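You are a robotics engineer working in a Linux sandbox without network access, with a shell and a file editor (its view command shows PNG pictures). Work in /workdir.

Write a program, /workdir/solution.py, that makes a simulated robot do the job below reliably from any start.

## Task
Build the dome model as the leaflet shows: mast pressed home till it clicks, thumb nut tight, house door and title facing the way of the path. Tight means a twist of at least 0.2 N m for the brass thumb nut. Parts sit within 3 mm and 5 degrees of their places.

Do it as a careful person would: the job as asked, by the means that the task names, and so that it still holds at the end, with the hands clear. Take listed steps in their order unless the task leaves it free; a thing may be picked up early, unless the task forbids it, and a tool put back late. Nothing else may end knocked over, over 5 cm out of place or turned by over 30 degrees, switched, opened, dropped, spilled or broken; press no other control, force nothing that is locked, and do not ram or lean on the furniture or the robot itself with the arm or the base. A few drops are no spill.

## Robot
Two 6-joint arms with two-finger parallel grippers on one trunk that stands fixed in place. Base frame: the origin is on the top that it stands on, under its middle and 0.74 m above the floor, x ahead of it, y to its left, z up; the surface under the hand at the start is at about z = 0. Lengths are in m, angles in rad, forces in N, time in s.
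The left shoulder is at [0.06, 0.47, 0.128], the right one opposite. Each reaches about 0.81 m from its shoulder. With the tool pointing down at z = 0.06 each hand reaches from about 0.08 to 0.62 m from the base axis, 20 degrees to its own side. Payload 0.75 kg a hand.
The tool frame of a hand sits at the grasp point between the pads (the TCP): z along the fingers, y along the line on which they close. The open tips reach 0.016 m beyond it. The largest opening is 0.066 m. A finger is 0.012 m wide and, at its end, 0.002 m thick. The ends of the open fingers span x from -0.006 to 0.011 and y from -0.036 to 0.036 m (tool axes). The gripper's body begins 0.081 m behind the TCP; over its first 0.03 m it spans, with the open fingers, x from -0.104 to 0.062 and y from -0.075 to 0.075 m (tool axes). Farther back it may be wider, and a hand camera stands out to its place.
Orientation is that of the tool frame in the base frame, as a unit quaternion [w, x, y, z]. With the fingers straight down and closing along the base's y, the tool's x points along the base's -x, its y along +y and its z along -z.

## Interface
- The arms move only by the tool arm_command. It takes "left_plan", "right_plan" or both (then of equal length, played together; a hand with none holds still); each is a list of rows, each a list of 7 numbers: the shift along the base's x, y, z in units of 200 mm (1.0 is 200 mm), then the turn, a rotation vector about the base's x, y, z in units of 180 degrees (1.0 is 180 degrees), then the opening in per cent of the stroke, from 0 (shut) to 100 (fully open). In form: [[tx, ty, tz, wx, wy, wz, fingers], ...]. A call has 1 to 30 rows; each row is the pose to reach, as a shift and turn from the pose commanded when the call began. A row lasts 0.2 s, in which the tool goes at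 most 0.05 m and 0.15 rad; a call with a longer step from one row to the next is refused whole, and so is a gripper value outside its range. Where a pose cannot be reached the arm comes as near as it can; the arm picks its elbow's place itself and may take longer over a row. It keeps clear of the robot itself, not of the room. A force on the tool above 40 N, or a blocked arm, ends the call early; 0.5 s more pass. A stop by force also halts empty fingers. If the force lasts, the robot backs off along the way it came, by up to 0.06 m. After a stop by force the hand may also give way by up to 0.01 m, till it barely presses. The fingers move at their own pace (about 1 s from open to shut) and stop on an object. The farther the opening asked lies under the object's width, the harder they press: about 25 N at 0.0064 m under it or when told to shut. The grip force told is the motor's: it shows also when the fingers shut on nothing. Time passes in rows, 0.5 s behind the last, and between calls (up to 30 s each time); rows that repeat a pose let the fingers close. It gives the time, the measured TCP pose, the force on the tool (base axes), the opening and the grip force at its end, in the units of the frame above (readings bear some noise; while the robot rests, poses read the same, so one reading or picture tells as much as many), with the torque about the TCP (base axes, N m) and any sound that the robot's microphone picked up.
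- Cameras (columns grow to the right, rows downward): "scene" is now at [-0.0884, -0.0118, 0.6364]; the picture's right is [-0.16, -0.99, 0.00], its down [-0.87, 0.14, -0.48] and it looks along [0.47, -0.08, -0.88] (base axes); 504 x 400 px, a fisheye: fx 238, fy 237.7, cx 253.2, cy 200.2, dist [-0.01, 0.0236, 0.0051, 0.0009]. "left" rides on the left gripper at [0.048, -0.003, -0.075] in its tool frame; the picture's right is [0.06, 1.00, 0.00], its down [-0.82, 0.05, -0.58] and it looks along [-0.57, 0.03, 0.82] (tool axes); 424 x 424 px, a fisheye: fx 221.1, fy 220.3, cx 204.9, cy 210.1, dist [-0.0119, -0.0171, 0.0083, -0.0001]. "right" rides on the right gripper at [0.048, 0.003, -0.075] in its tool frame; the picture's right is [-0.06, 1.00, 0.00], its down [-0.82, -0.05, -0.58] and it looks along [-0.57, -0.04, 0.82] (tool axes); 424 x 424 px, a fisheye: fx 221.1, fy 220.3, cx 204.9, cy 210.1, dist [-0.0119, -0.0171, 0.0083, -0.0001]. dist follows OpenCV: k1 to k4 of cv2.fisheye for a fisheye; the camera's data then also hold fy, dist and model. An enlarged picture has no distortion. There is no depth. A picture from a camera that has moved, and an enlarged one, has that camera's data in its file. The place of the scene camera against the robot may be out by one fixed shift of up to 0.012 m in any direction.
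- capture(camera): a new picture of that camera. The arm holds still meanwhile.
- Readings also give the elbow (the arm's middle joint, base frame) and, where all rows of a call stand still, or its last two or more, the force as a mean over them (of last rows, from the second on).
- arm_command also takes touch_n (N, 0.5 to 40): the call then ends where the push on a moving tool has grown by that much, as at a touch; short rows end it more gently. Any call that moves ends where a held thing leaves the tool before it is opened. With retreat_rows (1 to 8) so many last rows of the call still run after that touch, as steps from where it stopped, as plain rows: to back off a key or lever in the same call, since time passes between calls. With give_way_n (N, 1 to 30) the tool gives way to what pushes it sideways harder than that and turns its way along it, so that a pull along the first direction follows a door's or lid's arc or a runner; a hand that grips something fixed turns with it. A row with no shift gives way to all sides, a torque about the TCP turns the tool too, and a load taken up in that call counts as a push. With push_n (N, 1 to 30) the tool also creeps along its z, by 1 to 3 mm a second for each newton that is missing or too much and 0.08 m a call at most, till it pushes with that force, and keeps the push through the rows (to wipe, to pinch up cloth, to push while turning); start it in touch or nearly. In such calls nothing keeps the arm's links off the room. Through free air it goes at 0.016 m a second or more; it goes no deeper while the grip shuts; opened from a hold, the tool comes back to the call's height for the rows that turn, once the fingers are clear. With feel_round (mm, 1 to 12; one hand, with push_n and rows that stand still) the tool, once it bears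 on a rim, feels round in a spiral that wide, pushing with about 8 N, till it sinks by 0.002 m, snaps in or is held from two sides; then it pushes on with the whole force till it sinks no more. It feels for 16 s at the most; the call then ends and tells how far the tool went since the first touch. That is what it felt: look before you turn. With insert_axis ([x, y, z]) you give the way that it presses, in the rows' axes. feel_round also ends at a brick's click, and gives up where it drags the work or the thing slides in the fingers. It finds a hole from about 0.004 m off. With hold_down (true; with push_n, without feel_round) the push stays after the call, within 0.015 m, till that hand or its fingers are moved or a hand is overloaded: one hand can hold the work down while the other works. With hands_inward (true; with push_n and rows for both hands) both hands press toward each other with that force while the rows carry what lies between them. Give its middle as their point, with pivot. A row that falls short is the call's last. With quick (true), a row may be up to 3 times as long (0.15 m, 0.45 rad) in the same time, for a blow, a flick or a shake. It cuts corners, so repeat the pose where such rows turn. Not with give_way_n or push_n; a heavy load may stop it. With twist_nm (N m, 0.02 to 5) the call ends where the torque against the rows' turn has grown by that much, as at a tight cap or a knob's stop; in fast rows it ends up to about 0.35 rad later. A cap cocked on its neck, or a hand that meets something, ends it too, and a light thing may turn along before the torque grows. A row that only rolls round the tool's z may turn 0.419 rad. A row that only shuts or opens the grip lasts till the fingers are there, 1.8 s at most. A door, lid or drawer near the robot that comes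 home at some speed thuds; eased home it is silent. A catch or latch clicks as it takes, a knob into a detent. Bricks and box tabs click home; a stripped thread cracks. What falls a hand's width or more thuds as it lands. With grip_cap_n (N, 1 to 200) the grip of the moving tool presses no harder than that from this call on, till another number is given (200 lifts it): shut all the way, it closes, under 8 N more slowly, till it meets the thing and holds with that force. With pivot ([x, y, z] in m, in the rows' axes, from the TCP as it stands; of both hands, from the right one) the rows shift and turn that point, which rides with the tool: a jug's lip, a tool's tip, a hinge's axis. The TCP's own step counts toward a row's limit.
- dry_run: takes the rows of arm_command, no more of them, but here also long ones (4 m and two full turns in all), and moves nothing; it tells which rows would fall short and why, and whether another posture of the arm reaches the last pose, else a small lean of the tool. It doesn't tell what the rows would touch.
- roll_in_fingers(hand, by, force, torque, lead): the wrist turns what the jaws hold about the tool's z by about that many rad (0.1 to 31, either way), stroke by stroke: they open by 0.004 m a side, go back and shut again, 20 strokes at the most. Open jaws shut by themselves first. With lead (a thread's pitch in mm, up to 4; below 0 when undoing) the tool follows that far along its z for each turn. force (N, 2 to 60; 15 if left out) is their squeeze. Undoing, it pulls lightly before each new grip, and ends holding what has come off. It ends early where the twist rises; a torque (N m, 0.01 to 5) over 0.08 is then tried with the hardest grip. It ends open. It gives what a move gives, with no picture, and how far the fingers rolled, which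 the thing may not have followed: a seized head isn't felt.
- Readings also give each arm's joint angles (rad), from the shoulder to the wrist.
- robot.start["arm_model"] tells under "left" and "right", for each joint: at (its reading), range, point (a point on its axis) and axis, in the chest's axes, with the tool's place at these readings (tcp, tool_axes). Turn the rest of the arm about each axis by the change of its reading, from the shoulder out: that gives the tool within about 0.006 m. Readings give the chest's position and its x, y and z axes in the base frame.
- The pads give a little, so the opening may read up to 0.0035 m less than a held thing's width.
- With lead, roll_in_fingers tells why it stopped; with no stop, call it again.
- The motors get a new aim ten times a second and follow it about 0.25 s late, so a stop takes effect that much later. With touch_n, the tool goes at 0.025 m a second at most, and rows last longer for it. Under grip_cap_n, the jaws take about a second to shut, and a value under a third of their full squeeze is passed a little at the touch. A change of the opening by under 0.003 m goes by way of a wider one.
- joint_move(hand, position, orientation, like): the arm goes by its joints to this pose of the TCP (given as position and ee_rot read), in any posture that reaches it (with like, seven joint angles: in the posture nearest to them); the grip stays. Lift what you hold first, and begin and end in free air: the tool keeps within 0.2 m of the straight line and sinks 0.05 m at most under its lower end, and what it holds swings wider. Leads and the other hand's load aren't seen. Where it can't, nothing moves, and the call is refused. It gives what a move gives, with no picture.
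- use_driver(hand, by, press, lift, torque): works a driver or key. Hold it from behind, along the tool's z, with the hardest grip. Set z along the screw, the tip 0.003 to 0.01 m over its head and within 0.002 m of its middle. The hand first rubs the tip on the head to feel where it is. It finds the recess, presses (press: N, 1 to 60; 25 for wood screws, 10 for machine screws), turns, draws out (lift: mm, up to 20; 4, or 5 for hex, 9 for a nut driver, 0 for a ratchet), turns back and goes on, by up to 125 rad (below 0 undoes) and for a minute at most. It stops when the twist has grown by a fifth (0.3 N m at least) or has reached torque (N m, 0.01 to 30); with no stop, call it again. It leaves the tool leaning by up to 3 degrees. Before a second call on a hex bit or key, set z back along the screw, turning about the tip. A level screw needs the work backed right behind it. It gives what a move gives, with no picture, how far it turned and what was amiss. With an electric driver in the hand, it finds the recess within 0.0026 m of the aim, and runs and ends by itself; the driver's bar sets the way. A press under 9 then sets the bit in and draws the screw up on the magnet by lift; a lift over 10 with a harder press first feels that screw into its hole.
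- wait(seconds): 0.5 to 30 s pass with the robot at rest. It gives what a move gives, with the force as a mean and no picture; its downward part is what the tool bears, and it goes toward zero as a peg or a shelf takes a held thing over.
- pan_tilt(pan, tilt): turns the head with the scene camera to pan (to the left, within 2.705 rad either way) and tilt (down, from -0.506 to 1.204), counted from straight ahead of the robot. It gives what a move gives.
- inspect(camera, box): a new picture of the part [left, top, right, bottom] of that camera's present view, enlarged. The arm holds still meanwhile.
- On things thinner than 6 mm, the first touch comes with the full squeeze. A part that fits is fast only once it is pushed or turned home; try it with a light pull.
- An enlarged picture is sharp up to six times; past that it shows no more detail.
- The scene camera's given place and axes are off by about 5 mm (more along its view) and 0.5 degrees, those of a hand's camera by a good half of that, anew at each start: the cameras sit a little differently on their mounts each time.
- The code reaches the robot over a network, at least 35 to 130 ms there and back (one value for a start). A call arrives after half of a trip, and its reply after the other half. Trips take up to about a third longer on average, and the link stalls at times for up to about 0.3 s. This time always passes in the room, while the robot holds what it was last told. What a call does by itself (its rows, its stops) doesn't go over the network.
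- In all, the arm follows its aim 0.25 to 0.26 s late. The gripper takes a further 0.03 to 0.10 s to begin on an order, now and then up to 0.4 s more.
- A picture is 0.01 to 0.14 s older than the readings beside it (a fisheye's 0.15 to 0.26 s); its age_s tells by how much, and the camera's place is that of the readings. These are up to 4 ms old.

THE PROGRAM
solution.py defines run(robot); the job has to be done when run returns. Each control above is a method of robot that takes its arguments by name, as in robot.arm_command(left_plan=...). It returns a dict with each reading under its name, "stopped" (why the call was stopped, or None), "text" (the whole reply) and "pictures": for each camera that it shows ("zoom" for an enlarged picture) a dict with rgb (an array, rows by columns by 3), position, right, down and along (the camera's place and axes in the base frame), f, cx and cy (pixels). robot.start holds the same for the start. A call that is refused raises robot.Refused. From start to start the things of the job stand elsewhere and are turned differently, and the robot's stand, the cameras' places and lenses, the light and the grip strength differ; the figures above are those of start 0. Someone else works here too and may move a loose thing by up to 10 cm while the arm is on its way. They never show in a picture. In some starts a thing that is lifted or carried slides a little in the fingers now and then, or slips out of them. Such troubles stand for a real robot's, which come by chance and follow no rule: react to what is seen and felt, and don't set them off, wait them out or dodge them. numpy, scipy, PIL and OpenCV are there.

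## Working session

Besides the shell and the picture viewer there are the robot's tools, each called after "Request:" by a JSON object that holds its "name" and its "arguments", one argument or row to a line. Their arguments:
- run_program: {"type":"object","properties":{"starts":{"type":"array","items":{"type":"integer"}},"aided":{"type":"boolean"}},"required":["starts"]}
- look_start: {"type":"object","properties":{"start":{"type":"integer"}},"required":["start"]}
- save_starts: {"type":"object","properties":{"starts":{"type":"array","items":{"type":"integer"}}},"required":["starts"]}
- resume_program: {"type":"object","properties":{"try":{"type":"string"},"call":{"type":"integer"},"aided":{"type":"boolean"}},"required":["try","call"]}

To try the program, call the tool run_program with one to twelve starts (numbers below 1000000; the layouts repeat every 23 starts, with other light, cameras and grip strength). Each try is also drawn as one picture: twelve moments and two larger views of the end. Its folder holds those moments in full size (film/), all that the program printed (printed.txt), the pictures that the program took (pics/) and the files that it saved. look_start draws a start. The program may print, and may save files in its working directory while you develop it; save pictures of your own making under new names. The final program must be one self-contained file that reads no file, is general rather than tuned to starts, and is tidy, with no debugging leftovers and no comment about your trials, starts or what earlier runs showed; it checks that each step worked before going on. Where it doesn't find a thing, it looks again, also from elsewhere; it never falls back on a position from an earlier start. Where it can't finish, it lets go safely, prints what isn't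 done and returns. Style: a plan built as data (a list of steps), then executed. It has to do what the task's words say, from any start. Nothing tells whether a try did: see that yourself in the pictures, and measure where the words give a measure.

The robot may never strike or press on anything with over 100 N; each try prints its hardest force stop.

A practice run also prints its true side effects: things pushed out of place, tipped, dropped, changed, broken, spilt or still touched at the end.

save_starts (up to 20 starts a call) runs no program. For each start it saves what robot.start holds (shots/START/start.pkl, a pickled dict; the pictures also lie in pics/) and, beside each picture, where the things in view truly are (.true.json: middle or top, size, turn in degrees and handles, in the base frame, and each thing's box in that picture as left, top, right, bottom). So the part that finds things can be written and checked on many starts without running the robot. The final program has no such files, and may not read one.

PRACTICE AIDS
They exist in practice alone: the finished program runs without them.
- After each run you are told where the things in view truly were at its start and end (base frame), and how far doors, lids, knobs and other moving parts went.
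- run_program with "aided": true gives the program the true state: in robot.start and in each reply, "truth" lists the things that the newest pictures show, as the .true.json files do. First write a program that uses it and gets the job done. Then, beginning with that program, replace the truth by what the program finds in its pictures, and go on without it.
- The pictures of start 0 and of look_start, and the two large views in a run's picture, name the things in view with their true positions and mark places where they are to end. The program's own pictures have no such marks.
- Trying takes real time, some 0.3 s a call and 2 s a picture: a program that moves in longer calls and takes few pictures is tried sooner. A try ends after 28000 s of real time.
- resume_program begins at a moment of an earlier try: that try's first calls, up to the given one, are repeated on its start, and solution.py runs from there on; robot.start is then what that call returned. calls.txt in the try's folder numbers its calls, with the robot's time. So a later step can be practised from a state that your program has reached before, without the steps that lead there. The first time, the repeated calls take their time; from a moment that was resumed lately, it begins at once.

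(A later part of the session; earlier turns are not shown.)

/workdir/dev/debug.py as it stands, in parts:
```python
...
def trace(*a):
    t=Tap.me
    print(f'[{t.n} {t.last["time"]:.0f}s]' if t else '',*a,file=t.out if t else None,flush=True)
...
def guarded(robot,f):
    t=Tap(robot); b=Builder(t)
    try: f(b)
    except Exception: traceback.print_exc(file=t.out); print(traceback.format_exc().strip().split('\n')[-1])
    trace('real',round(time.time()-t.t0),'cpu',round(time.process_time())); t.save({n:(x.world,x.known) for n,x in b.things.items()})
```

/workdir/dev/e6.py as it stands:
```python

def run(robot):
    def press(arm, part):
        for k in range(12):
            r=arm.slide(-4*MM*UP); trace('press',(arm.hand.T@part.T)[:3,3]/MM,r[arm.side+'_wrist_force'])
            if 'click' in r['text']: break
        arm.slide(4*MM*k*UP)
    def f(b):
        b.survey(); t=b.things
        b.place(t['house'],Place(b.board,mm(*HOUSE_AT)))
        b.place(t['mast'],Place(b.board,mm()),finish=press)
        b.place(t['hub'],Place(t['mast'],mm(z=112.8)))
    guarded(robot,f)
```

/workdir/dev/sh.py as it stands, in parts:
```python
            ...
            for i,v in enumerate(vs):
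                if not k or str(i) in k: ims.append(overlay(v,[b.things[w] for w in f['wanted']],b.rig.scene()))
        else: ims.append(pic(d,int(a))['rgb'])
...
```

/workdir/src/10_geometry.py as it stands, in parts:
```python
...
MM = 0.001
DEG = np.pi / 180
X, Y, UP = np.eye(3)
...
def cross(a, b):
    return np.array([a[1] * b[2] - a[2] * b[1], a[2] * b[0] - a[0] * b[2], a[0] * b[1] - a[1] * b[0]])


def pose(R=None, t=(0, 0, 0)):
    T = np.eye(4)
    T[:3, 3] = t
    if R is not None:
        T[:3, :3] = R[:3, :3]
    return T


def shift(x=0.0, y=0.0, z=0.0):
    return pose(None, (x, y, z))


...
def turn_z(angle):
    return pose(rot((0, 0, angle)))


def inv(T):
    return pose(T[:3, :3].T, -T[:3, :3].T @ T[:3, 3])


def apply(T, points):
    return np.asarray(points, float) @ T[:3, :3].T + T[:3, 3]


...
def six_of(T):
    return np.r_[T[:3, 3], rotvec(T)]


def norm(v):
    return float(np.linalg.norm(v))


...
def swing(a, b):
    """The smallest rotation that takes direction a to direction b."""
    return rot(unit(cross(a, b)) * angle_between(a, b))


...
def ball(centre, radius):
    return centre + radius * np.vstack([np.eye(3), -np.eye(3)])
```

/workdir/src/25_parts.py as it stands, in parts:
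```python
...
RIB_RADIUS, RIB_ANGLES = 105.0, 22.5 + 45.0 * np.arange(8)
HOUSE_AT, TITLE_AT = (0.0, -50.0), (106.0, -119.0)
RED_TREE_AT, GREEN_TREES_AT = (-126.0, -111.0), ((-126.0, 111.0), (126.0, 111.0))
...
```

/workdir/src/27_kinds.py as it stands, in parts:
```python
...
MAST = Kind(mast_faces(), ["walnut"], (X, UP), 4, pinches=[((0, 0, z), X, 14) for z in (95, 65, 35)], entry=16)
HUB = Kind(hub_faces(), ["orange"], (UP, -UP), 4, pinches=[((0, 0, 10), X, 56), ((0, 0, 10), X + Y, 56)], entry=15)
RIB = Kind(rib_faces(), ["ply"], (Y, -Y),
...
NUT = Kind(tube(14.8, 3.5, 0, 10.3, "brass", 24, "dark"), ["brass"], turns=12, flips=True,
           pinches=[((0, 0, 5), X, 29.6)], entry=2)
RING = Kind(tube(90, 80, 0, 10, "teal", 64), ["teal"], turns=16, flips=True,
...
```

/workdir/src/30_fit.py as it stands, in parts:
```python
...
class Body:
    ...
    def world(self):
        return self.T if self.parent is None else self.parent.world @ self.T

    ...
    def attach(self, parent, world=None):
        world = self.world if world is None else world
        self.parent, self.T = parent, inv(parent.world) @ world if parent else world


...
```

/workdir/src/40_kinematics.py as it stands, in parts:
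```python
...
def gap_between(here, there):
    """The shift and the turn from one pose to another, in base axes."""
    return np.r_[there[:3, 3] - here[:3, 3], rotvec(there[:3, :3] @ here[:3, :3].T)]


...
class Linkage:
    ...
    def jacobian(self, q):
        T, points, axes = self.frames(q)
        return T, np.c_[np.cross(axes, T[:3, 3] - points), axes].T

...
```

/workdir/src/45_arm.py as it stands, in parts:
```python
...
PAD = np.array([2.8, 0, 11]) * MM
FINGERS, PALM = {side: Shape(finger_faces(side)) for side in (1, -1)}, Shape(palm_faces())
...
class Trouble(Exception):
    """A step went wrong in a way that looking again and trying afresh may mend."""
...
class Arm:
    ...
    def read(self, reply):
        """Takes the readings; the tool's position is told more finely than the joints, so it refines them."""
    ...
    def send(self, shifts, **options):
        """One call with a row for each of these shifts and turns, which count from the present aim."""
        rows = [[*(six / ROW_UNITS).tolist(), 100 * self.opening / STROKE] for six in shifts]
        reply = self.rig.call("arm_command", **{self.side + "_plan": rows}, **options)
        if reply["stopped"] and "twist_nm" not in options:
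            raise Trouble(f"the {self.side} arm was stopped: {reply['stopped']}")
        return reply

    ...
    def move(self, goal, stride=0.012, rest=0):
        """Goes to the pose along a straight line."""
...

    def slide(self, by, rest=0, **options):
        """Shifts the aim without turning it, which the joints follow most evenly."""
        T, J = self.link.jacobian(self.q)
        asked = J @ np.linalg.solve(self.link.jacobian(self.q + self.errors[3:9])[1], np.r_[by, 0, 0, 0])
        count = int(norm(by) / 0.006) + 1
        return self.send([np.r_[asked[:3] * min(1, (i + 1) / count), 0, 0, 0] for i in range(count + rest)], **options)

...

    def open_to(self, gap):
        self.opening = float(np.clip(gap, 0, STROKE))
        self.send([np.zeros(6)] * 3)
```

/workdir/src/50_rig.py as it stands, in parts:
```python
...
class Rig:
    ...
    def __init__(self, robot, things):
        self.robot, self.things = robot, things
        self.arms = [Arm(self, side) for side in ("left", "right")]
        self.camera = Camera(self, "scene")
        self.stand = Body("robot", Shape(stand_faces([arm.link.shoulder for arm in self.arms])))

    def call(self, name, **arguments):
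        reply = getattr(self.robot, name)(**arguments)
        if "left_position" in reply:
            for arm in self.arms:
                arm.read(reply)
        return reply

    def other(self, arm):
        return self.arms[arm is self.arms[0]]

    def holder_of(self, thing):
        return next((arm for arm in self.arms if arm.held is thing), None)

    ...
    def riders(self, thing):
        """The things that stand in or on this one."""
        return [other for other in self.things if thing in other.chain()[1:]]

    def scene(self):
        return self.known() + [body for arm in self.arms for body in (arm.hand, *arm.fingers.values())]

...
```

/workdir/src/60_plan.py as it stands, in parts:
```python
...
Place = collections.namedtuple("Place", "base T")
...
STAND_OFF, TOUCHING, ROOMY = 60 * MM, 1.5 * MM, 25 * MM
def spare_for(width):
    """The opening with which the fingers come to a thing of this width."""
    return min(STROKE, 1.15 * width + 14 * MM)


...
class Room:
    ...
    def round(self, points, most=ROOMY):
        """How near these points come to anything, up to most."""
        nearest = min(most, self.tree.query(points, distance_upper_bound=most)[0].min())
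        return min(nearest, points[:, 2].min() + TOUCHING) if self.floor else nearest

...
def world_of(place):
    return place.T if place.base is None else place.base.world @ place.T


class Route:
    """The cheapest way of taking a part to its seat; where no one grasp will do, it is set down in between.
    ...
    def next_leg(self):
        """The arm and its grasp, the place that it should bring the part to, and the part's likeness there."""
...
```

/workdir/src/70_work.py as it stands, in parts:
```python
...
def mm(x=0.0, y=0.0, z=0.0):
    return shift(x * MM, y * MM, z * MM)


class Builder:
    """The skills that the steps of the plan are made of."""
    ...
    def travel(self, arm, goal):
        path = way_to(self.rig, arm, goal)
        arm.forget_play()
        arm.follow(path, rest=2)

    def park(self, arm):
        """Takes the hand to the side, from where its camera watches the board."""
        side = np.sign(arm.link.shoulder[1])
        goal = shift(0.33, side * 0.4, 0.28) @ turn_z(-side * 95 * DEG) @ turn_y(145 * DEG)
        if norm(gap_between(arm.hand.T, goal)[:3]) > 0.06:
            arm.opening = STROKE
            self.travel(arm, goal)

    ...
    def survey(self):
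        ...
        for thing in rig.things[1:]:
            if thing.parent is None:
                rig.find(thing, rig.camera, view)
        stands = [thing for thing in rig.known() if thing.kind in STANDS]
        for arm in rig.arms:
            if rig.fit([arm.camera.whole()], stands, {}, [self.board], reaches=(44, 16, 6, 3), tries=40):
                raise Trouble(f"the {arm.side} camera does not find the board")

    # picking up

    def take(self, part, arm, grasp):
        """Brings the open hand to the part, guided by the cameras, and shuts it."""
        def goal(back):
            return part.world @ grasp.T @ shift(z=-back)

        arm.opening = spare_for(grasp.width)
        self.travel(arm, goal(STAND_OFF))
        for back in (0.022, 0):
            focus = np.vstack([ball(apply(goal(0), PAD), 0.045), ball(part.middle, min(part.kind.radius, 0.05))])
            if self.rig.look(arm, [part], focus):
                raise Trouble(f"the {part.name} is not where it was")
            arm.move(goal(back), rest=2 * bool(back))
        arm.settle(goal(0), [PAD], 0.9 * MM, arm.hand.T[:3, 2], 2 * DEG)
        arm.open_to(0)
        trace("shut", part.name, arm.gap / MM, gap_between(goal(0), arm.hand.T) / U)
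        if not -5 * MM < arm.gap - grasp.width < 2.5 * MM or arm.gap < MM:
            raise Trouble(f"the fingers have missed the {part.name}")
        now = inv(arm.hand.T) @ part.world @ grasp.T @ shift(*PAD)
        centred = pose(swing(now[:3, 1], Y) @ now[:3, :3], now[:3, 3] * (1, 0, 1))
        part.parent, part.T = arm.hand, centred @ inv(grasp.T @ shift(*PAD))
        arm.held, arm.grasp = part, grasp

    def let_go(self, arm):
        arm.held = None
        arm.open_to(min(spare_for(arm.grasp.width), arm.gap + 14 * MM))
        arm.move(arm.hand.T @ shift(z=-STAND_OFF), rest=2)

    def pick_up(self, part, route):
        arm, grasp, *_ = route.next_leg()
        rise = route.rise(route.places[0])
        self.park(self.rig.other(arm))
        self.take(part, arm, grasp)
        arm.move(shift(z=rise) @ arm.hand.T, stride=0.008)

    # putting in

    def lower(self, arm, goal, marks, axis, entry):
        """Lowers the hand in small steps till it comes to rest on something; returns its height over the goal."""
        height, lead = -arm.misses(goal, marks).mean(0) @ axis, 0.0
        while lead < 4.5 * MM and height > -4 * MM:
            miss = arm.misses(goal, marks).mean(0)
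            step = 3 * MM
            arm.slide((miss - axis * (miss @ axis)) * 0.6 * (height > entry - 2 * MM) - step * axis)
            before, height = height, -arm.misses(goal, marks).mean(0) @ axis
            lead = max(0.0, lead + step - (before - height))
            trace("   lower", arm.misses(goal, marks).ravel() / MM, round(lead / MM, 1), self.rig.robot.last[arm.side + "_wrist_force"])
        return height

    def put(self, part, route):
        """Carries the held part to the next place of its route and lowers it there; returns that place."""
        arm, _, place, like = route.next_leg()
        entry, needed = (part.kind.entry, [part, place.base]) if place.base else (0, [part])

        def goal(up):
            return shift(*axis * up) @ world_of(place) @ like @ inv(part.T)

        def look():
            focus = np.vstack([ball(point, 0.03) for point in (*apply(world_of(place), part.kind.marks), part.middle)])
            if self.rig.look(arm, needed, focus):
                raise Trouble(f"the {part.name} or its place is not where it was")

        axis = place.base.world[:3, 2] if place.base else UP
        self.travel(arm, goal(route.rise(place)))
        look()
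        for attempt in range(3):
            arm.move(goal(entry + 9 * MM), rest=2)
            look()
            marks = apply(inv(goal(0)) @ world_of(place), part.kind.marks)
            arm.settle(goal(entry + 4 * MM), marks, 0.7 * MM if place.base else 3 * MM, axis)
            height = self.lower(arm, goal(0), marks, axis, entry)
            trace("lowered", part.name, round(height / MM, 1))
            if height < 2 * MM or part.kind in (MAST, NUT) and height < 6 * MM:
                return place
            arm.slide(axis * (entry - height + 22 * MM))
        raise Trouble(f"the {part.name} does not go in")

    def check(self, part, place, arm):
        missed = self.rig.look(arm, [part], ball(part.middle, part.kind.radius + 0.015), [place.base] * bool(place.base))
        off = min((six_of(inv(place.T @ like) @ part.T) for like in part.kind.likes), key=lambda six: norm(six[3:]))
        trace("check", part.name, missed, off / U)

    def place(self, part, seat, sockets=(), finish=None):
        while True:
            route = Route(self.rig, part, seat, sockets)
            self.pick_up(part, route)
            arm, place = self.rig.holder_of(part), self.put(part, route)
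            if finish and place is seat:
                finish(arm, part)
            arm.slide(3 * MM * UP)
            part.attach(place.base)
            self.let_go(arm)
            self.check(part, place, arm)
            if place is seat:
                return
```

```bash
cd /workdir; python - <<'E'
p='src/45_arm.py'; s=open(p).read()
old=s[s.index('    def slide(self'):s.index('    def open_to(')]
new='''    def slide(self, by, turn=(0, 0, 0), rest=0, **options):
        """Shifts and turns the aim by so much; the joints follow a plain shift most evenly."""
        asked = self.link.jacobian(self.q)[1] @ np.linalg.solve(self.link.jacobian(self.q + self.errors[3:9])[1], np.r_[by, turn])
        asked[3:] *= norm(turn) > 0
        count = int(max(norm(by) / 0.006, norm(turn) / 0.04)) + 1
        return self.send([asked * min(1, (i + 1) / count) for i in range(count + rest)], **options)

    def misses(self, goal, points, way):
        """From these points of the hand to where the goal puts them: how far along the way, and each one's rest."""
        misses = apply(goal, points) - apply(self.hand.T, points)
        return misses.mean(0) @ way, misses - np.outer(misses @ way, way)

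    def steer(self, goal, points, way, within, turn_within=1.2 * DEG):
        """Creeps along the way to the goal, the slower the farther these points of the hand are off their lines."""
        for attempt in range(40):
            (ahead, aside), turn = self.misses(goal, points, way), gap_between(self.hand.T, goal)[3:]
            ease, worst = 1 + max(0, attempt - 14) / 10, np.linalg.norm(aside, axis=1).max()
            askew = norm(turn) > turn_within * ease or np.linalg.norm(aside - aside.mean(0), axis=1).max() > 0.7 * within * ease
            trace("   steer", round(ahead / MM, 1), aside.ravel() / MM, turn / DEG, "T" * bool(askew))
            if ahead < 1.2 * MM and worst < within * ease and not askew:
                break
            turn *= 0.8 * askew
            step = np.clip(ahead - 3 * max(0, worst - within * ease) - 4 * MM * askew, 0, 4 * MM)
            step += min(0, ahead + 2 * MM)
            self.slide(0.9 * aside.mean(0) + step * way - cross(turn, self.hand.T[:3, :3] @ np.mean(points, 0)), turn)

'''
s=s.replace(old,new); open(p,'w').write(s)

p='src/50_rig.py'; s=open(p).read()
s=s.replace('''        self.arms = [Arm''','''        self.heard = []
        self.arms = [Arm''').replace('''        if "left_position" in reply:
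''','''        self.heard += [str(reply["heard"])] if reply.get("heard") else []
        if "left_position" in reply:
''')
open(p,'w').write(s)

p='src/70_work.py'; s=open(p).read()
s=s[:s.index('    # picking up')]+'''    # picking up

    def take(self, part, arm, grasp):
        """Brings the open hand to the part, guided by the cameras, and shuts it."""
        def goal(back):
            return part.world @ grasp.T @ shift(z=-back)

        def look():
            focus = np.vstack([ball(apply(goal(0), PAD), 0.045), ball(part.middle, min(part.kind.radius, 0.05))])
            if self.rig.look(arm, [part], focus):
                raise Trouble(f"the {part.name} is not where it was")

        arm.opening = spare_for(grasp.width)
        self.travel(arm, goal(STAND_OFF))
        look()
        arm.move(goal(0.024), rest=2)
        look()
        arm.steer(goal(0), [PAD], goal(0)[:3, 2], 1.0 * MM, 2 * DEG)
        arm.open_to(0)
        trace("shut", part.name, round(arm.gap / MM, 1), gap_between(goal(0), arm.hand.T) / U)
        if not -5 * MM < arm.gap - grasp.width < 2.5 * MM or arm.gap < MM:
            raise Trouble(f"the fingers have missed the {part.name}")
        now = inv(arm.hand.T) @ part.world @ grasp.T @ shift(*PAD)
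        centred = pose(swing(now[:3, 1], Y) @ now[:3, :3], now[:3, 3] * (1, 0, 1))
        part.parent, part.T = arm.hand, centred @ inv(grasp.T @ shift(*PAD))
        arm.held, arm.grasp = part, grasp

    def let_go(self, arm):
        arm.held = None
        arm.open_to(min(spare_for(arm.grasp.width), arm.gap + 14 * MM))
        arm.move(arm.hand.T @ shift(z=-STAND_OFF), rest=2)

    def pick_up(self, part, route):
        arm, grasp, *_ = route.next_leg()
        rise, socketed = route.rise(route.places[0]), part.parent is not None
        self.park(self.rig.other(arm))
        self.take(part, arm, grasp)
        start = arm.hand.T
        if socketed:
            arm.steer(shift(z=part.kind.entry) @ start, apply(part.T, part.kind.marks), UP, 4 * MM, 4 * DEG)
        arm.move(shift(z=rise) @ start, stride=0.01)

    # putting in

    def lower(self, arm, goal, marks, way, entry):
        """Lowers the hand in small steps till it comes to rest on something; returns its height over the goal."""
        (height, aside), lead, step = arm.misses(goal, marks, way), 0.0, 3 * MM
        while lead < 3.5 * MM and height > -4 * MM:
            arm.slide(aside.mean(0) * (0.7 if height > entry - 2 * MM else 0.2) + step * way)
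            before, (height, aside) = height, arm.misses(goal, marks, way)
            lead = max(0.0, 0.75 * lead + step - (before - height))
            trace("   lower", round(height / MM, 1), aside.ravel() / MM, round(lead / MM, 1), self.rig.robot.last[arm.side + "_wrist_force"])
        return height

    def put(self, part, route):
        """Carries the held part to the next place of its route and lowers it there; returns that place."""
        arm, _, place, like = route.next_leg()
        entry, needed = (part.kind.entry, [part, place.base]) if place.base else (0, [part])

        def goal(up):
            return shift(*-way * up) @ world_of(place) @ like @ inv(part.T)

        def look():
            focus = np.vstack([ball(point, 0.03) for point in (*apply(world_of(place), part.kind.marks), part.middle)])
            if self.rig.look(arm, needed, focus):
                raise Trouble(f"the {part.name} or its place is not where it was")

        way = -place.base.world[:3, 2] if place.base else -UP
        self.travel(arm, goal(max(route.rise(place), entry + 0.025)))
        look()
        for attempt in range(3):
            arm.move(goal(entry + 14 * MM), rest=2)
            look()
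            marks = apply(inv(goal(0)) @ world_of(place), part.kind.marks)
            arm.steer(goal(entry + 3 * MM), marks, way, 0.7 * MM if place.base else 3 * MM)
            self.rig.heard.clear()
            height = self.lower(arm, goal(0), marks, way, entry)
            look()
            off = six_of(inv(world_of(place) @ like) @ part.world)
            trace("lowered", part.name, round(height / MM, 1), off / U)
            if abs(off[2]) < (12 * MM if part.kind is NUT else 6 * MM if part.kind is MAST else 2.5 * MM):
                return place
            arm.slide(-way * (entry - height + 30 * MM))
        raise Trouble(f"the {part.name} does not go in")

    def check(self, part, place, arm):
        missed = self.rig.look(arm, [part], ball(part.middle, part.kind.radius + 0.015), [place.base] * bool(place.base))
        off = min((six_of(inv(place.T @ like) @ part.T) for like in part.kind.likes), key=lambda six: norm(six[3:]))
        trace("check", part.name, missed, off / U)

    def press_home(self, arm, mast):
        for _ in range(8):
            if any(word in sound for sound in self.rig.heard for word in ("snap", "click")):
                return
            arm.slide(-3 * MM * UP)
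        raise Trouble("the mast has not clicked")

    def tighten(self, arm, nut):
        for _ in range(6):
            reply = self.rig.call("roll_in_fingers", hand=arm.side, by=31, force=15, torque=0.3, lead=1.0)
            trace("rolled", (arm.hand.T @ nut.T)[:3, 3] / MM)
            if reply["stopped"]:
                break

    def do(self, step):
        part, base = self.things[step.part], self.things[step.base]
        taken = [thing.at for thing in self.rig.riders(base) if thing.kind is part.kind and thing is not part]
        free = [Place(base, T) for T in step.seats if all(norm((base.world @ T)[:3, 3] - at) > 0.02 for at in taken)]
        shoulder = min((arm.link.shoulder for arm in self.rig.arms), key=lambda point: norm(point - part.at))
        seat, *sockets = sorted(free, key=lambda place: -norm(world_of(place)[:3, 3] - shoulder))
        while True:
            route = Route(self.rig, part, seat, sockets)
            self.pick_up(part, route)
            arm, place = self.rig.holder_of(part), self.put(part, route)
            if step.finish and place is seat:
                step.finish(self, arm, part)
            arm.slide(3 * MM * UP)
            part.attach(place.base)
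            self.let_go(arm)
            self.check(part, place, arm)
            if place is seat:
                return
'''
open(p,'w').write(s)
open('src/80_steps.py','w').write('''

# ---------------------------------------------------------------- the plan, in the leaflet's order

Step = collections.namedtuple("Step", "part base seats finish", defaults=[None])

PLAN = [
    Step("house", "board", [mm(*HOUSE_AT)]),
    Step("mast", "board", [mm()], Builder.press_home),
    Step("hub", "mast", [mm(z=112.8)]),
    *(Step(f"rib {k + 1}", "board", [turn_z(angle * DEG) @ mm(RIB_RADIUS) for angle in RIB_ANGLES]) for k in range(8)),
    Step("disc", "mast", [mm(z=131.4)]),
    Step("nut", "mast", [mm(z=139.4)], Builder.tighten),
    Step("ring", "board", [mm(z=100.4)]),
    Step("title", "board", [mm(*TITLE_AT)]),
    Step("red tree", "board", [mm(*RED_TREE_AT)]),
    *(Step(f"green tree {k}", "board", [mm(*place) for place in GREEN_TREES_AT]) for k in (1, 2)),
]
''')
p='src/27_kinds.py'; s=open(p).read()
s=s.replace('X + Y, 56)], entry=15)','X + Y, 56)], entry=38)').replace('X, 29.6)], entry=2)','X, 29.6)], entry=12)')
open(p,'w').write(s)
open('dev/e6.py','w').write('''
def run(robot):
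    def f(b):
        b.survey()
        for step in PLAN: b.do(step)
    guarded(robot,f)
''')
p='dev/sh.py'; s=open(p).read()
s=s.replace("b.rig.scene()))","[x for x in b.rig.scene() if not(x.shape is PALM and norm(x.at-v.eye.at)<.1)]))")
open(p,'w').write(s)
E
dev/mk.sh dev/e6.py
```

```text
1645 solution.py
```

Request:
{"name": "run_program", "arguments": {
  "starts": [0,11],
  "aided": true
}}

```text
start 0: the program ran to its end; ended at 427 s after 457 calls; force stops 0; side effects: site rib is still touched; picture: runs/018_start0/film.png
truly, at the start (base frame, m): site board middle [0.285, -0.021, 0.018], turned -173.0 degrees; plywood rib middle [0.159, 0.22, 0.074], turned -92.0 degrees; plywood rib middle [0.193, 0.219, 0.074], turned -92.0 degrees; plywood rib middle [0.227, 0.218, 0.074], turned -92.0 degrees; plywood rib middle [0.261, 0.217, 0.074], turned -92.0 degrees; plywood rib middle [0.295, 0.216, 0.074], turned -92.0 degrees; plywood rib middle [0.329, 0.214, 0.074], turned -92.0 degrees; plywood rib middle [0.363, 0.213, 0.074], turned -92.0 degrees; plywood rib middle [0.397, 0.212, 0.074], turned -92.0 degrees; green model tree middle [0.232, 0.434, 0.038], turned 17.0 degrees; green model tree middle [0.061, 0.242, 0.038], turned 51.0 degrees; red model tree middle [0.486, 0.427, 0.038], turned 133.0 degrees; title plate middle [0.2, 0.335, 0.026], turned -90.0 degrees; model house middle [0.263, -0.48, 0.023], turned -171.0 degrees; crown hub middle [0.112, -0.226, 0.009], turned 94.0 degrees; clamp disc middle [0.215, -0.22, 0.004], turned -76.0 degrees
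truly, at the end (base frame, m): site board middle [0.285, -0.021, 0.018], turned -173.0 degrees; plywood rib middle [0.316, -0.076, 0.085], turned -60.0 degrees; plywood rib middle [0.268, -0.081, 0.085], turned -105.0 degrees; plywood rib middle [0.346, -0.038, 0.085], turned -15.0 degrees; plywood rib middle [0.228, -0.053, 0.115], turned -150.0 degrees; plywood rib middle [0.288, 0.222, 0.074], turned -92.0 degrees; plywood rib middle [0.322, 0.22, 0.074], turned -92.0 degrees; plywood rib middle [0.357, 0.219, 0.074], turned -93.0 degrees; plywood rib middle [0.39, 0.217, 0.074], turned -93.0 degrees; green model tree middle [0.232, 0.434, 0.038], turned 17.0 degrees; green model tree middle [0.061, 0.242, 0.038], turned 51.0 degrees; red model tree middle [0.486, 0.427, 0.038], turned 133.0 degrees; title plate middle [0.201, 0.334, 0.026], turned -90.0 degrees; model house middle [0.279, 0.028, 0.043], turned -173.0 degrees; crown hub middle [0.285, -0.021, 0.142], turned 97.0 degrees; clamp disc middle [0.215, -0.22, 0.004], turned -76.0 degrees
<run_path>.Trouble: the rib 4 does not go in

start 11: the program ran to its end; ended at 202 s after 184 calls; force stops 0; side effects: none; picture: runs/018_start11/film.png
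truly, at the start (base frame, m): site board middle [0.32, -0.076, 0.018], turned 176.0 degrees; plywood rib middle [0.245, 0.163, 0.074], turned -80.0 degrees; plywood rib middle [0.278, 0.169, 0.074], turned -80.0 degrees; plywood rib middle [0.312, 0.175, 0.074], turned -80.0 degrees; plywood rib middle [0.345, 0.181, 0.074], turned -80.0 degrees; plywood rib middle [0.379, 0.187, 0.074], turned -80.0 degrees; plywood rib middle [0.412, 0.193, 0.074], turned -80.0 degrees; plywood rib middle [0.445, 0.199, 0.074], turned -80.0 degrees; plywood rib middle [0.479, 0.205, 0.074], turned -80.0 degrees; green model tree middle [0.209, 0.342, 0.038], turned 44.0 degrees; green model tree middle [0.301, 0.421, 0.038], turned 85.0 degrees; red model tree middle [0.531, 0.398, 0.038], turned 46.0 degrees; title plate middle [0.297, 0.317, 0.026], turned -89.0 degrees; model house middle [0.299, -0.344, 0.023], turned -92.0 degrees; crown hub middle [0.335, -0.533, 0.009], turned 45.0 degrees; clamp disc middle [0.258, -0.421, 0.004], turned -107.0 degrees
truly, at the end (base frame, m): site board middle [0.32, -0.075, 0.018], turned 176.0 degrees; plywood rib middle [0.245, 0.163, 0.074], turned -80.0 degrees; plywood rib middle [0.278, 0.169, 0.074], turned -80.0 degrees; plywood rib middle [0.312, 0.175, 0.074], turned -80.0 degrees; plywood rib middle [0.345, 0.181, 0.074], turned -80.0 degrees; plywood rib middle [0.379, 0.187, 0.074], turned -80.0 degrees; plywood rib middle [0.412, 0.193, 0.074], turned -80.0 degrees; plywood rib middle [0.445, 0.199, 0.074], turned -80.0 degrees; plywood rib middle [0.479, 0.205, 0.074], turned -80.0 degrees; green model tree middle [0.209, 0.342, 0.038], turned 44.0 degrees; green model tree middle [0.301, 0.421, 0.038], turned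 85.0 degrees; red model tree middle [0.531, 0.398, 0.038], turned 46.0 degrees; title plate middle [0.298, 0.317, 0.026], turned -89.0 degrees; model house middle [0.323, -0.025, 0.043], turned 176.0 degrees; crown hub middle [0.248, -0.502, 0.009], turned 45.0 degrees; clamp disc middle [0.258, -0.421, 0.004], turned -107.0 degrees
<run_path>.Trouble: the hub is not where it was
```

```bash
cd /workdir; sed -n '16,$p' runs/018_start0/trace.txt | sed -E 's/ (left|right) hand\[[^]]*\]//g; s/ board\[[^]]*\]//; s/ (rack|holder):[0-9.]*//g; s/  +/ /g' | cut -c1-170 | awk '/steer|lower /{n++; last=$0; if(/lower /)l=l" "$4; else s=s" "$4 ($0~/T$/?"T":""); next}{if(s)print "    steer"s; if(l)print "    lower"l; if(n)print "    last",last; n=0;s="";l=""; print}' | head -150
```

```text
[21 9s] plan house 0.08 [(0, 'r', 76, 0), (1, 'r', 76, 0)]
[25 71s] fit [23, 24, 25] house:0.95 | house[-0.5 0.3 -0.3 0.1 0.1 -0.2]
[29 73s] fit [27, 28, 29] house:0.94 | house[ 0.2 0.1 -0.1 0.1 -0.3 -0.3]
    steer 25.4 21.7 18.0 13.3 9.3 5.6 1.0 0.5
    last [36 79s] steer 0.5 [-0.3 0.5 -0. ] [ 0.4 0.6 0.2] 
[37 80s] shut house 43.0 [-1.3 -0.5 -0.2 -0.4 -0.4 -0.3]
[38 82s] plan house 0.0 [(0, 'r', 152, 1), (1, 'r', 152, 0)]
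[42 87s] fit [40, 41, 42] house:0.93 board:0.85 | house[-0. 0.6 -2. 0.7 0.1 -0.1]
[46 89s] fit [44, 45, 46] house:0.88 board:0.85 | house[-0.1 0. 0.3 -0.3 0.1 -0.1]
    steer 1.7 1.8 1.4 1.1 0.3
    lower 5.6 5.0 3.9
    last [53 95s] lower 3.9 [-0.7 -0.5 0. -0.7 -0.7 0. -0.5 -0.7 0. -0.6 -0.5 0. ] 3.7 [1.5, 8.7, 2.2]
[56 95s] fit [54, 55, 56] house:0.95 board:0.81 | house[ 0.4 -0.2 -0.2 -0.3 -0.3 -0.1]
[56 95s] lowered house 3.9 [-0.7 -0.7 3.8 -0.4 0. -0.4]
[61 99s] fit [59, 60, 61] house:0.92 board:0.87 | house[-0.3 0.2 0.3 0.1 0.2 0.1]
    steer 17.2 12.4 9.6 7.5 4.1 3.0 0.6 0.6 -0.3 -0.3 -0.3
    lower 7.7 4.2 3.5 2.3
    last [75 110s] lower 2.3 [-0.4 -0.2 0. -0.3 -0.7 0. 0.1 -0.7 0. 0. -0.2 0. ] 4.1 [1.9, 3.9, 1.1]
[78 110s] fit [76, 77, 78] house:0.91 board:0.82 | house[-0. 0.1 -0.2 0.3 0.1 -0. ]
[78 110s] lowered house 2.3 [-0.2 -0.3 1.9 -0.9 1. -0.6]
[84 116s] fit [82, 83, 84] house:0.92 board:0.87 | house[ 0.1 0.2 -1.5 0.8 -0.7 0.4]
[84 116s] check house [] [ 0.2 0.4 -0.1 0. 0.2 -0.3]
[84 116s] plan mast 0.08 [(0, 'l', 3, 10), (1, 'l', 3, 10)]
[89 126s] fit [87, 88, 89] mast:0.73 | mast[-0.3 -0.2 -0.4 0. -0.1 1.2]
[93 128s] fit [91, 92, 93] mast:0.78 | mast[-0. 0.1 -0.1 0.1 0. 1.1]
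    steer 27.5 22.7 19.3 15.4 11.2 7.8 3.6 -0.4
    last [100 134s] steer -0.4 [-0.2 0.4 -0. ] [ 0.5 0.6 1. ] 
[101 136s] shut mast 13.0 [-0.2 0.6 -1.6 -0.3 -0.5 -1.1]
    steer 16.0 15.9 14.0 8.7 4.9 2.1 0.5
    last [107 141s] steer 0.5 [ 0. -0.9 0. ] [-0.9 -0.8 -0.3] 
[108 142s] plan mast 0.04 [(0, 'l', 176, 10), (1, 'l', 176, 10)]
[112 148s] fit [110, 111, 112] mast:0.90 board:0.90 | mast[ 0.5 1. -0.5 0.3 -0.3 -0.1]
[116 149s] fit [114, 115, 116] mast:0.87 board:0.89 | mast[-0.1 -0.1 0.1 0. 0. 0.2]
    steer 10.3 1.1 0.9 1.1 2.0 5.0 5.1 -0.8
    lower 14.3 14.4 13.4
    last [126 158s] lower 13.4 [-0.2 0.3 0. ] 4.3 [2.4, -5.1, 4.6]
[129 158s] fit [127, 128, 129] mast:0.83 board:0.89 | mast[-0.1 0.2 -0.8 -0.2 0. -0. ]
[129 158s] lowered mast 13.4 [-0.3 0.9 12.9 -0.3 -0.2 -0.2]
[134 161s] fit [132, 133, 134] mast:0.85 board:0.90 | mast[-0.4 -0. 0.3 0.1 0.2 -0.3]
    steer 9.4 5.5 5.1 2.5 2.2 0.1
    lower 15.1 13.4 10.5 7.9 5.6 2.4 1.3 1.1
    last [147 172s] lower 1.1 [-0. 0.3 0. ] 4.8 [2.2, -6.0, 3.6]
[150 172s] fit [148, 149, 150] mast:0.80 board:0.89 | mast[ 0.1 0.2 -0.3 -0.1 -0. 0.1]
[150 172s] lowered mast 1.1 [ 0.1 0.3 0.7 0.5 0.5 0.2]
[151 173s] >> arm_command heard: snap
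[157 178s] fit [155, 156, 157] mast:0.88 board:0.89 | mast[ 0.5 -0.4 -0.1 -0.6 -0.6 0.3]
[157 178s] check mast [] [ 0. 0.2 -0.3 0.1 0. 0.7]
[157 178s] plan hub 0.29 [(0, 'r', 76, 0), (1, 'r', 76, 0)]
[162 187s] fit [160, 161, 162] hub:0.84 board:0.94 | hub[ 0.6 -0.4 -1.6 0.4 -0.1 -0. ]
[166 189s] fit [164, 165, 166] hub:0.82 board:0.94 | hub[-0. 0.1 0.1 0. -0. -0. ]
    steer 26.6 23.2 18.7 14.7 10.9 7.3 3.7 0.4
    last [173 195s] steer 0.4 [-0.6 0.1 0. ] [-0.5 0.6 0.5] 
[174 196s] shut hub 54.6 [ 0.4 -0.4 -0.1 0.4 -0.6 -0.5]
[175 198s] plan hub 0.01 [(0, 'r', 152, 0), (1, 'r', 152, 0)]
[179 202s] fit [177, 178, 179] hub:0.76 mast:0.84 board:0.92 | hub[-0.1 -0.2 -0. -0.6 0.5 0.3] mast[-0.2 -0.2 0.3 -0.1 0.1 -0.1]
[183 204s] fit [181, 182, 183] hub:0.81 mast:0.87 board:0.93 | hub[-0. -0.1 0.3 0. 0. 0.1] mast[ 0. -0. 0. -0. -0. -0.1]
    steer 0.8T 1.5 -0.0
    lower 38.0 35.2 32.0 29.4 27.8 23.8 20.3 16.7 15.2 12.8 9.6 6.8 3.9 0.4 -0.1 -0.0
    last [201 219s] lower -0.0 [-0.5 0.5 -0. ] 5.1 [3.3, 7.8, 4.9]
[204 219s] fit [202, 203, 204] hub:0.79 mast:0.88 board:0.92 | hub[-0. 0.1 -0.1 0.1 0.2 -0. ] mast[ 0.2 0.1 -1.6 0.1 -0.1 0.1]
[204 219s] lowered hub -0.0 [ 0.3 -0.6 1.4 0.7 -0.2 -0.5]
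[210 224s] fit [208, 209, 210] hub:0.85 mast:0.88 board:0.93 | hub[ 0.1 0.3 0.2 -0.7 0.2 0.1] mast[-0. -0. -0.3 -0.1 0. 0. ]
[210 224s] check hub [] [ 0.3 -0.4 1.6 -0. -0. -0.5]
[210 224s] plan rib 1 1.25 [(0, 'l', 42, 20), (1, 'l', 42, 20)]
[215 232s] fit [213, 214, 215] rib 1:0.94 board:0.87 | rib 1[ 0.4 -0.2 -0.5 -0.1 -0.2 0. ]
[219 234s] fit [217, 218, 219] rib 1:0.94 board:0.87 | rib 1[ 0.1 -0.1 0.1 0.1 0.1 -0.2]
    steer 26.8 22.8 19.2 14.5 10.8 7.0 3.4 0.2
    last [226 240s] steer 0.2 [ 0.1 0. -0. ] [ 0.7 -0. -0.2] 
[227 242s] shut rib 1 5.3 [-0.6 0.1 -1. -0.4 0.1 0.2]
    steer 13.5 13.3 11.3 7.2 3.0 1.3 0.9
    last [233 246s] steer 0.9 [ 2.4 -1.7 0. 0. 0.9 0. ] [-1.2 -0.7 0.6] 
[234 247s] plan rib 1 0.25 [(0, 'l', 412, 20), (1, 'l', 412, 20)]
[238 253s] fit [236, 237, 238] rib 1:0.90 board:0.93 | rib 1[-0.5 0.3 0.5 0.1 0. 0. ]
[242 255s] fit [240, 241, 242] rib 1:0.89 board:0.92 | rib 1[ 0. 0.3 -0.2 -0. 0. 0.3]
    steer -2.7T -2.7T -1.6
    lower 12.2 9.7 6.2 4.3 1.5 -0.7 -0.7
    last [251 262s] lower -0.7 [-1. 0.2 -0. -0.3 -0.7 -0. ] 4.2 [3.1, -9.3, 4.8]
[254 262s] fit [252, 253, 254] rib 1:0.92 board:0.93 | rib 1[ 0.2 -0.1 0.4 0. -0.1 0.1]
[254 262s] lowered rib 1 -0.7 [ 0.7 0.3 0. -0.1 -0.6 0.2]
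[260 267s] fit [258, 259, 260] rib 1:0.95 board:0.93 | rib 1[ 0.1 -0.2 0. -0.2 0.2 0. ]
[260 267s] check rib 1 [] [-0.2 0.3 -0.3 -0.2 -0.3 0.2]
[260 267s] plan rib 2 1.28 [(0, 'l', 42, 20), (1, 'l', 42, 20)]
[264 271s] fit [262, 263, 264] rib 2:0.96 board:0.83 | rib 2[ 0.3 -0.3 -0.2 -0.1 -0.3 0.2]
[268 274s] fit [266, 267, 268] rib 2:0.96 board:0.79 | rib 2[-0.2 0.1 -0. 0.2 0.1 -0.4]
    steer 26.8 22.7 18.6 14.5 10.3 6.8 2.7 -0.2
    last [275 280s] steer -0.2 [ 0.4 -0. 0. ] [ 0.7 0.4 -0.3] 
[276 282s] shut rib 2 5.3 [-0.7 -0.1 -1.1 -0.6 -0.2 0.4]
    steer 13.5 13.4 11.9 7.1 2.6 2.1 -0.4
    last [282 286s] steer -0.4 [ 0.8 -0.9 0. -1.9 0.7 0. ] [-0.8 -0.8 0.7] 
[283 287s] plan rib 2 0.27 [(0, 'l', 412, 21), (1, 'l', 412, 21)]
[287 292s] fit [285, 286, 287] rib 2:0.93 board:0.93 | rib 2[-0.2 0.2 0.5 0.2 -0.1 -0.2]
[291 294s] fit [289, 290, 291] rib 2:0.89 board:0.93 | rib 2[-0.2 -0.1 0.5 -0. -0.1 0.1]
    steer -4.4T -2.0 -1.9 -1.7T -1.6 -1.3 -1.2 -0.9 -1.7 -1.6 -1.3
    lower 12.6 9.7 6.9 3.1 0.6 -0.2 -0.3
    last [308 308s] lower -0.3 [ 0.4 0.4 0. 0.5 -0.4 -0. ] 4.8 [4.4, -9.6, 3.5]
[311 308s] fit [309, 310, 311] rib 2:0.95 board:0.93 | rib 2[-0.1 -0.2 -0.1 -0.2 0.1 0.4]
[311 308s] lowered rib 2 -0.3 [ 0.2 -0.5 -0.2 0. -0.2 0.2]
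[317 312s] fit [315, 316, 317] rib 2:0.97 board:0.94 | rib 2[-0.1 0.1 -0.2 -0.4 0.2 0.5]
[317 312s] check rib 2 [] [-0.5 -0.7 -0.5 -0.4 0. 0.6]
[317 312s] plan rib 3 1.4 [(0, 'l', 42, 20), (1, 'l', 42, 20)]
[321 317s] fit [319, 320, 321] rib 3:0.96 board:0.85 | rib 3[-0.2 -0.2 -0.3 -0. -0.3 0.5]
[325 319s] fit [323, 324, 325] rib 3:0.93 board:0.83 | rib 3[-0.2 -0. -0.1 0. 0.1 -0.3]
    steer 27.5 23.9 20.3 16.2 12.2 7.5 3.9 -0.7
    last [332 325s] steer -0.7 [ 0.4 0.1 -0. ] [ 0.5 0.5 -0.8] 
[333 327s] shut rib 3 5.3 [-0.9 -0.5 -1.1 -0.5 -0.4 0.5]
    steer 13.5 13.4 13.0 8.8 3.3 2.1 0.1
    last [339 332s] steer 0.1 [ 1.5 -0.3 0. -0.9 1.2 0. ] [-0.7 -0.8 0.5] 
[340 333s] plan rib 3 0.37 [(0, 'l', 412, 20), (1, 'l', 412, 21)]
[344 338s] fit [342, 343, 344] rib 3:0.88 board:0.94 | rib 3[-0.6 -0. 0.2 -0.3 0.1 0.4]
[348 340s] fit [346, 347, 348] rib 3:0.88 board:0.94 | rib 3[ 0.2 -0.3 -0.2 -0.2 -0. 0.2]
    steer -2.2T -1.6 -1.5
    lower 12.6 10.4 8.8 5.6 1.7 -0.5 -0.6
    last [357 347s] lower -0.6 [-0.4 0.1 -0. -0.8 -0.4 -0. ] 3.7 [4.1, -9.5, 3.7]
[360 347s] fit [358, 359, 360] rib 3:0.86 board:0.91 | rib 3[-0.3 -0.5 -0. -0.3 0. 0.3]
[360 347s] lowered rib 3 -0.6 [ 0. -0.3 -0.7 -0.7 0.1 0.4]
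[366 352s] fit [364, 365, 366] rib 3:0.93 board:0.93 | rib 3[-0.1 -0. -0. 0.3 -0.1 -0.9]
[366 352s] check rib 3 [] [-0.3 0.1 -0.8 -0.3 0. -0.4]
[366 352s] plan rib 4 1.41 [(0, 'r', 221, 45), (1, 'r', 221, 45)]
[371 364s] fit [369, 370, 371] rib 4:0.94 board:0.85 | rib 4[-0.6 -0.1 -0.4 -0.1 0. 0.7]
[375 366s] fit [373, 374, 375] rib 4:0.96 board:0.83 | rib 4[-0.1 -0.2 -0.1 -0.2 0.1 0.3]
    steer 24.0 19.7 15.5 11.3 7.0 2.8 0.3
    last [381 371s] steer 0.3 [-0.5 0.1 0.1] [-0.1 0.3 0.6] 
[382 373s] shut rib 4 5.5 [ 0.1 0.5 0.1 -0.1 -0.2 -0.8]
    steer 13.5 13.1 8.8 2.3 3.0 2.9 -1.3
    last [388 378s] steer -1.3 [ 1.1 -0.9 0. 2.1 -1.3 0. ] [ 0.2 0. -0.6] 
[389 378s] plan rib 4 0.73 [(0, 'r', 412, 45), (1, 'r', 412, 45)]
[393 382s] fit [391, 392, 393] rib 4:0.85 board:0.93 | rib 4[-0. 0.1 0.5 0.4 -0.4 -0.8]
[397 385s] fit [395, 396, 397] rib 4:0.87 board:0.91 | rib 4[-0. 0. -0.3 -0.3 0.3 0.5]
    steer 13.0T 9.2 6.4 5.2 1.5 0.9 0.6 -0.8 -3.0 -3.7
    lower 12.6 10.8 10.8
    last [409 395s] lower 10.8 [-1. -2.6 -0. -0.5 -2.5 -0. ] 5.5 [-0.1, -1.6, 4.0]
[412 395s] fit [410, 411, 412] rib 4:0.92 board:0.92 | rib 4[ 0.3 0.4 0.2 0.3 -0.1 -0.1]
[412 395s] lowered rib 4 10.8 [-2.2 -1.3 10.9 0.5 0.2 -0.2]
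[417 398s] fit [415, 416, 417] rib 4:0.86 board:0.92 | rib 4[-0.2 -0.4 -0. -0.1 0. -0.3]
    steer 16.9T 15.6 13.9 11.6 9.4T 6.9 4.0T 0.4 -0.3 -1.3T 0.0 0.1 0.1 0.1 0.0
    lower 15.8 14.6
    last [433 411s] lower 14.6 [-0.5 -1.3 -0. -0.1 -0.3 -0. ] 3.5 [-0.4, 0.3, 2.8]
[436 411s] fit [434, 435, 436] rib 4:0.91 board:0.93 | rib 4[ 0.2 -0. -0. -0.1 -0. 0.1]
[436 411s] lowered rib 4 14.6 [-1.2 -0.9 14.4 -0.3 0.4 -0.3]
[441 414s] fit [439, 440, 441] rib 4:0.83 board:0.93 | rib 4[-0.2 0.2 0.1 0.2 -0. -0.2]
    steer 16.8T 14.8T 11.0 10.6 8.8T 6.7 2.7 0.8 0.9 1.0
    lower 15.6 15.0 13.7
    last [453 425s] lower 13.7 [-0.4 -2.4 -0. -0.7 -0.8 -0. ] 4.1 [0.4, 1.8, 1.8]
[456 425s] fit [454, 455, 456] rib 4:0.92 board:0.92 | rib 4[ 0.3 -0.1 -0.2 -0.4 -0.1 0.5]
[456 425s] lowered rib 4 13.7 [-1.5 -2.7 13.4 -0.6 0.2 -0.3]
Traceback (most recent call last):
 File "solution.py", line 1637, in guarded
 try: f(b)
 ~^^^
 File "solution.py", line 1644, in f
```

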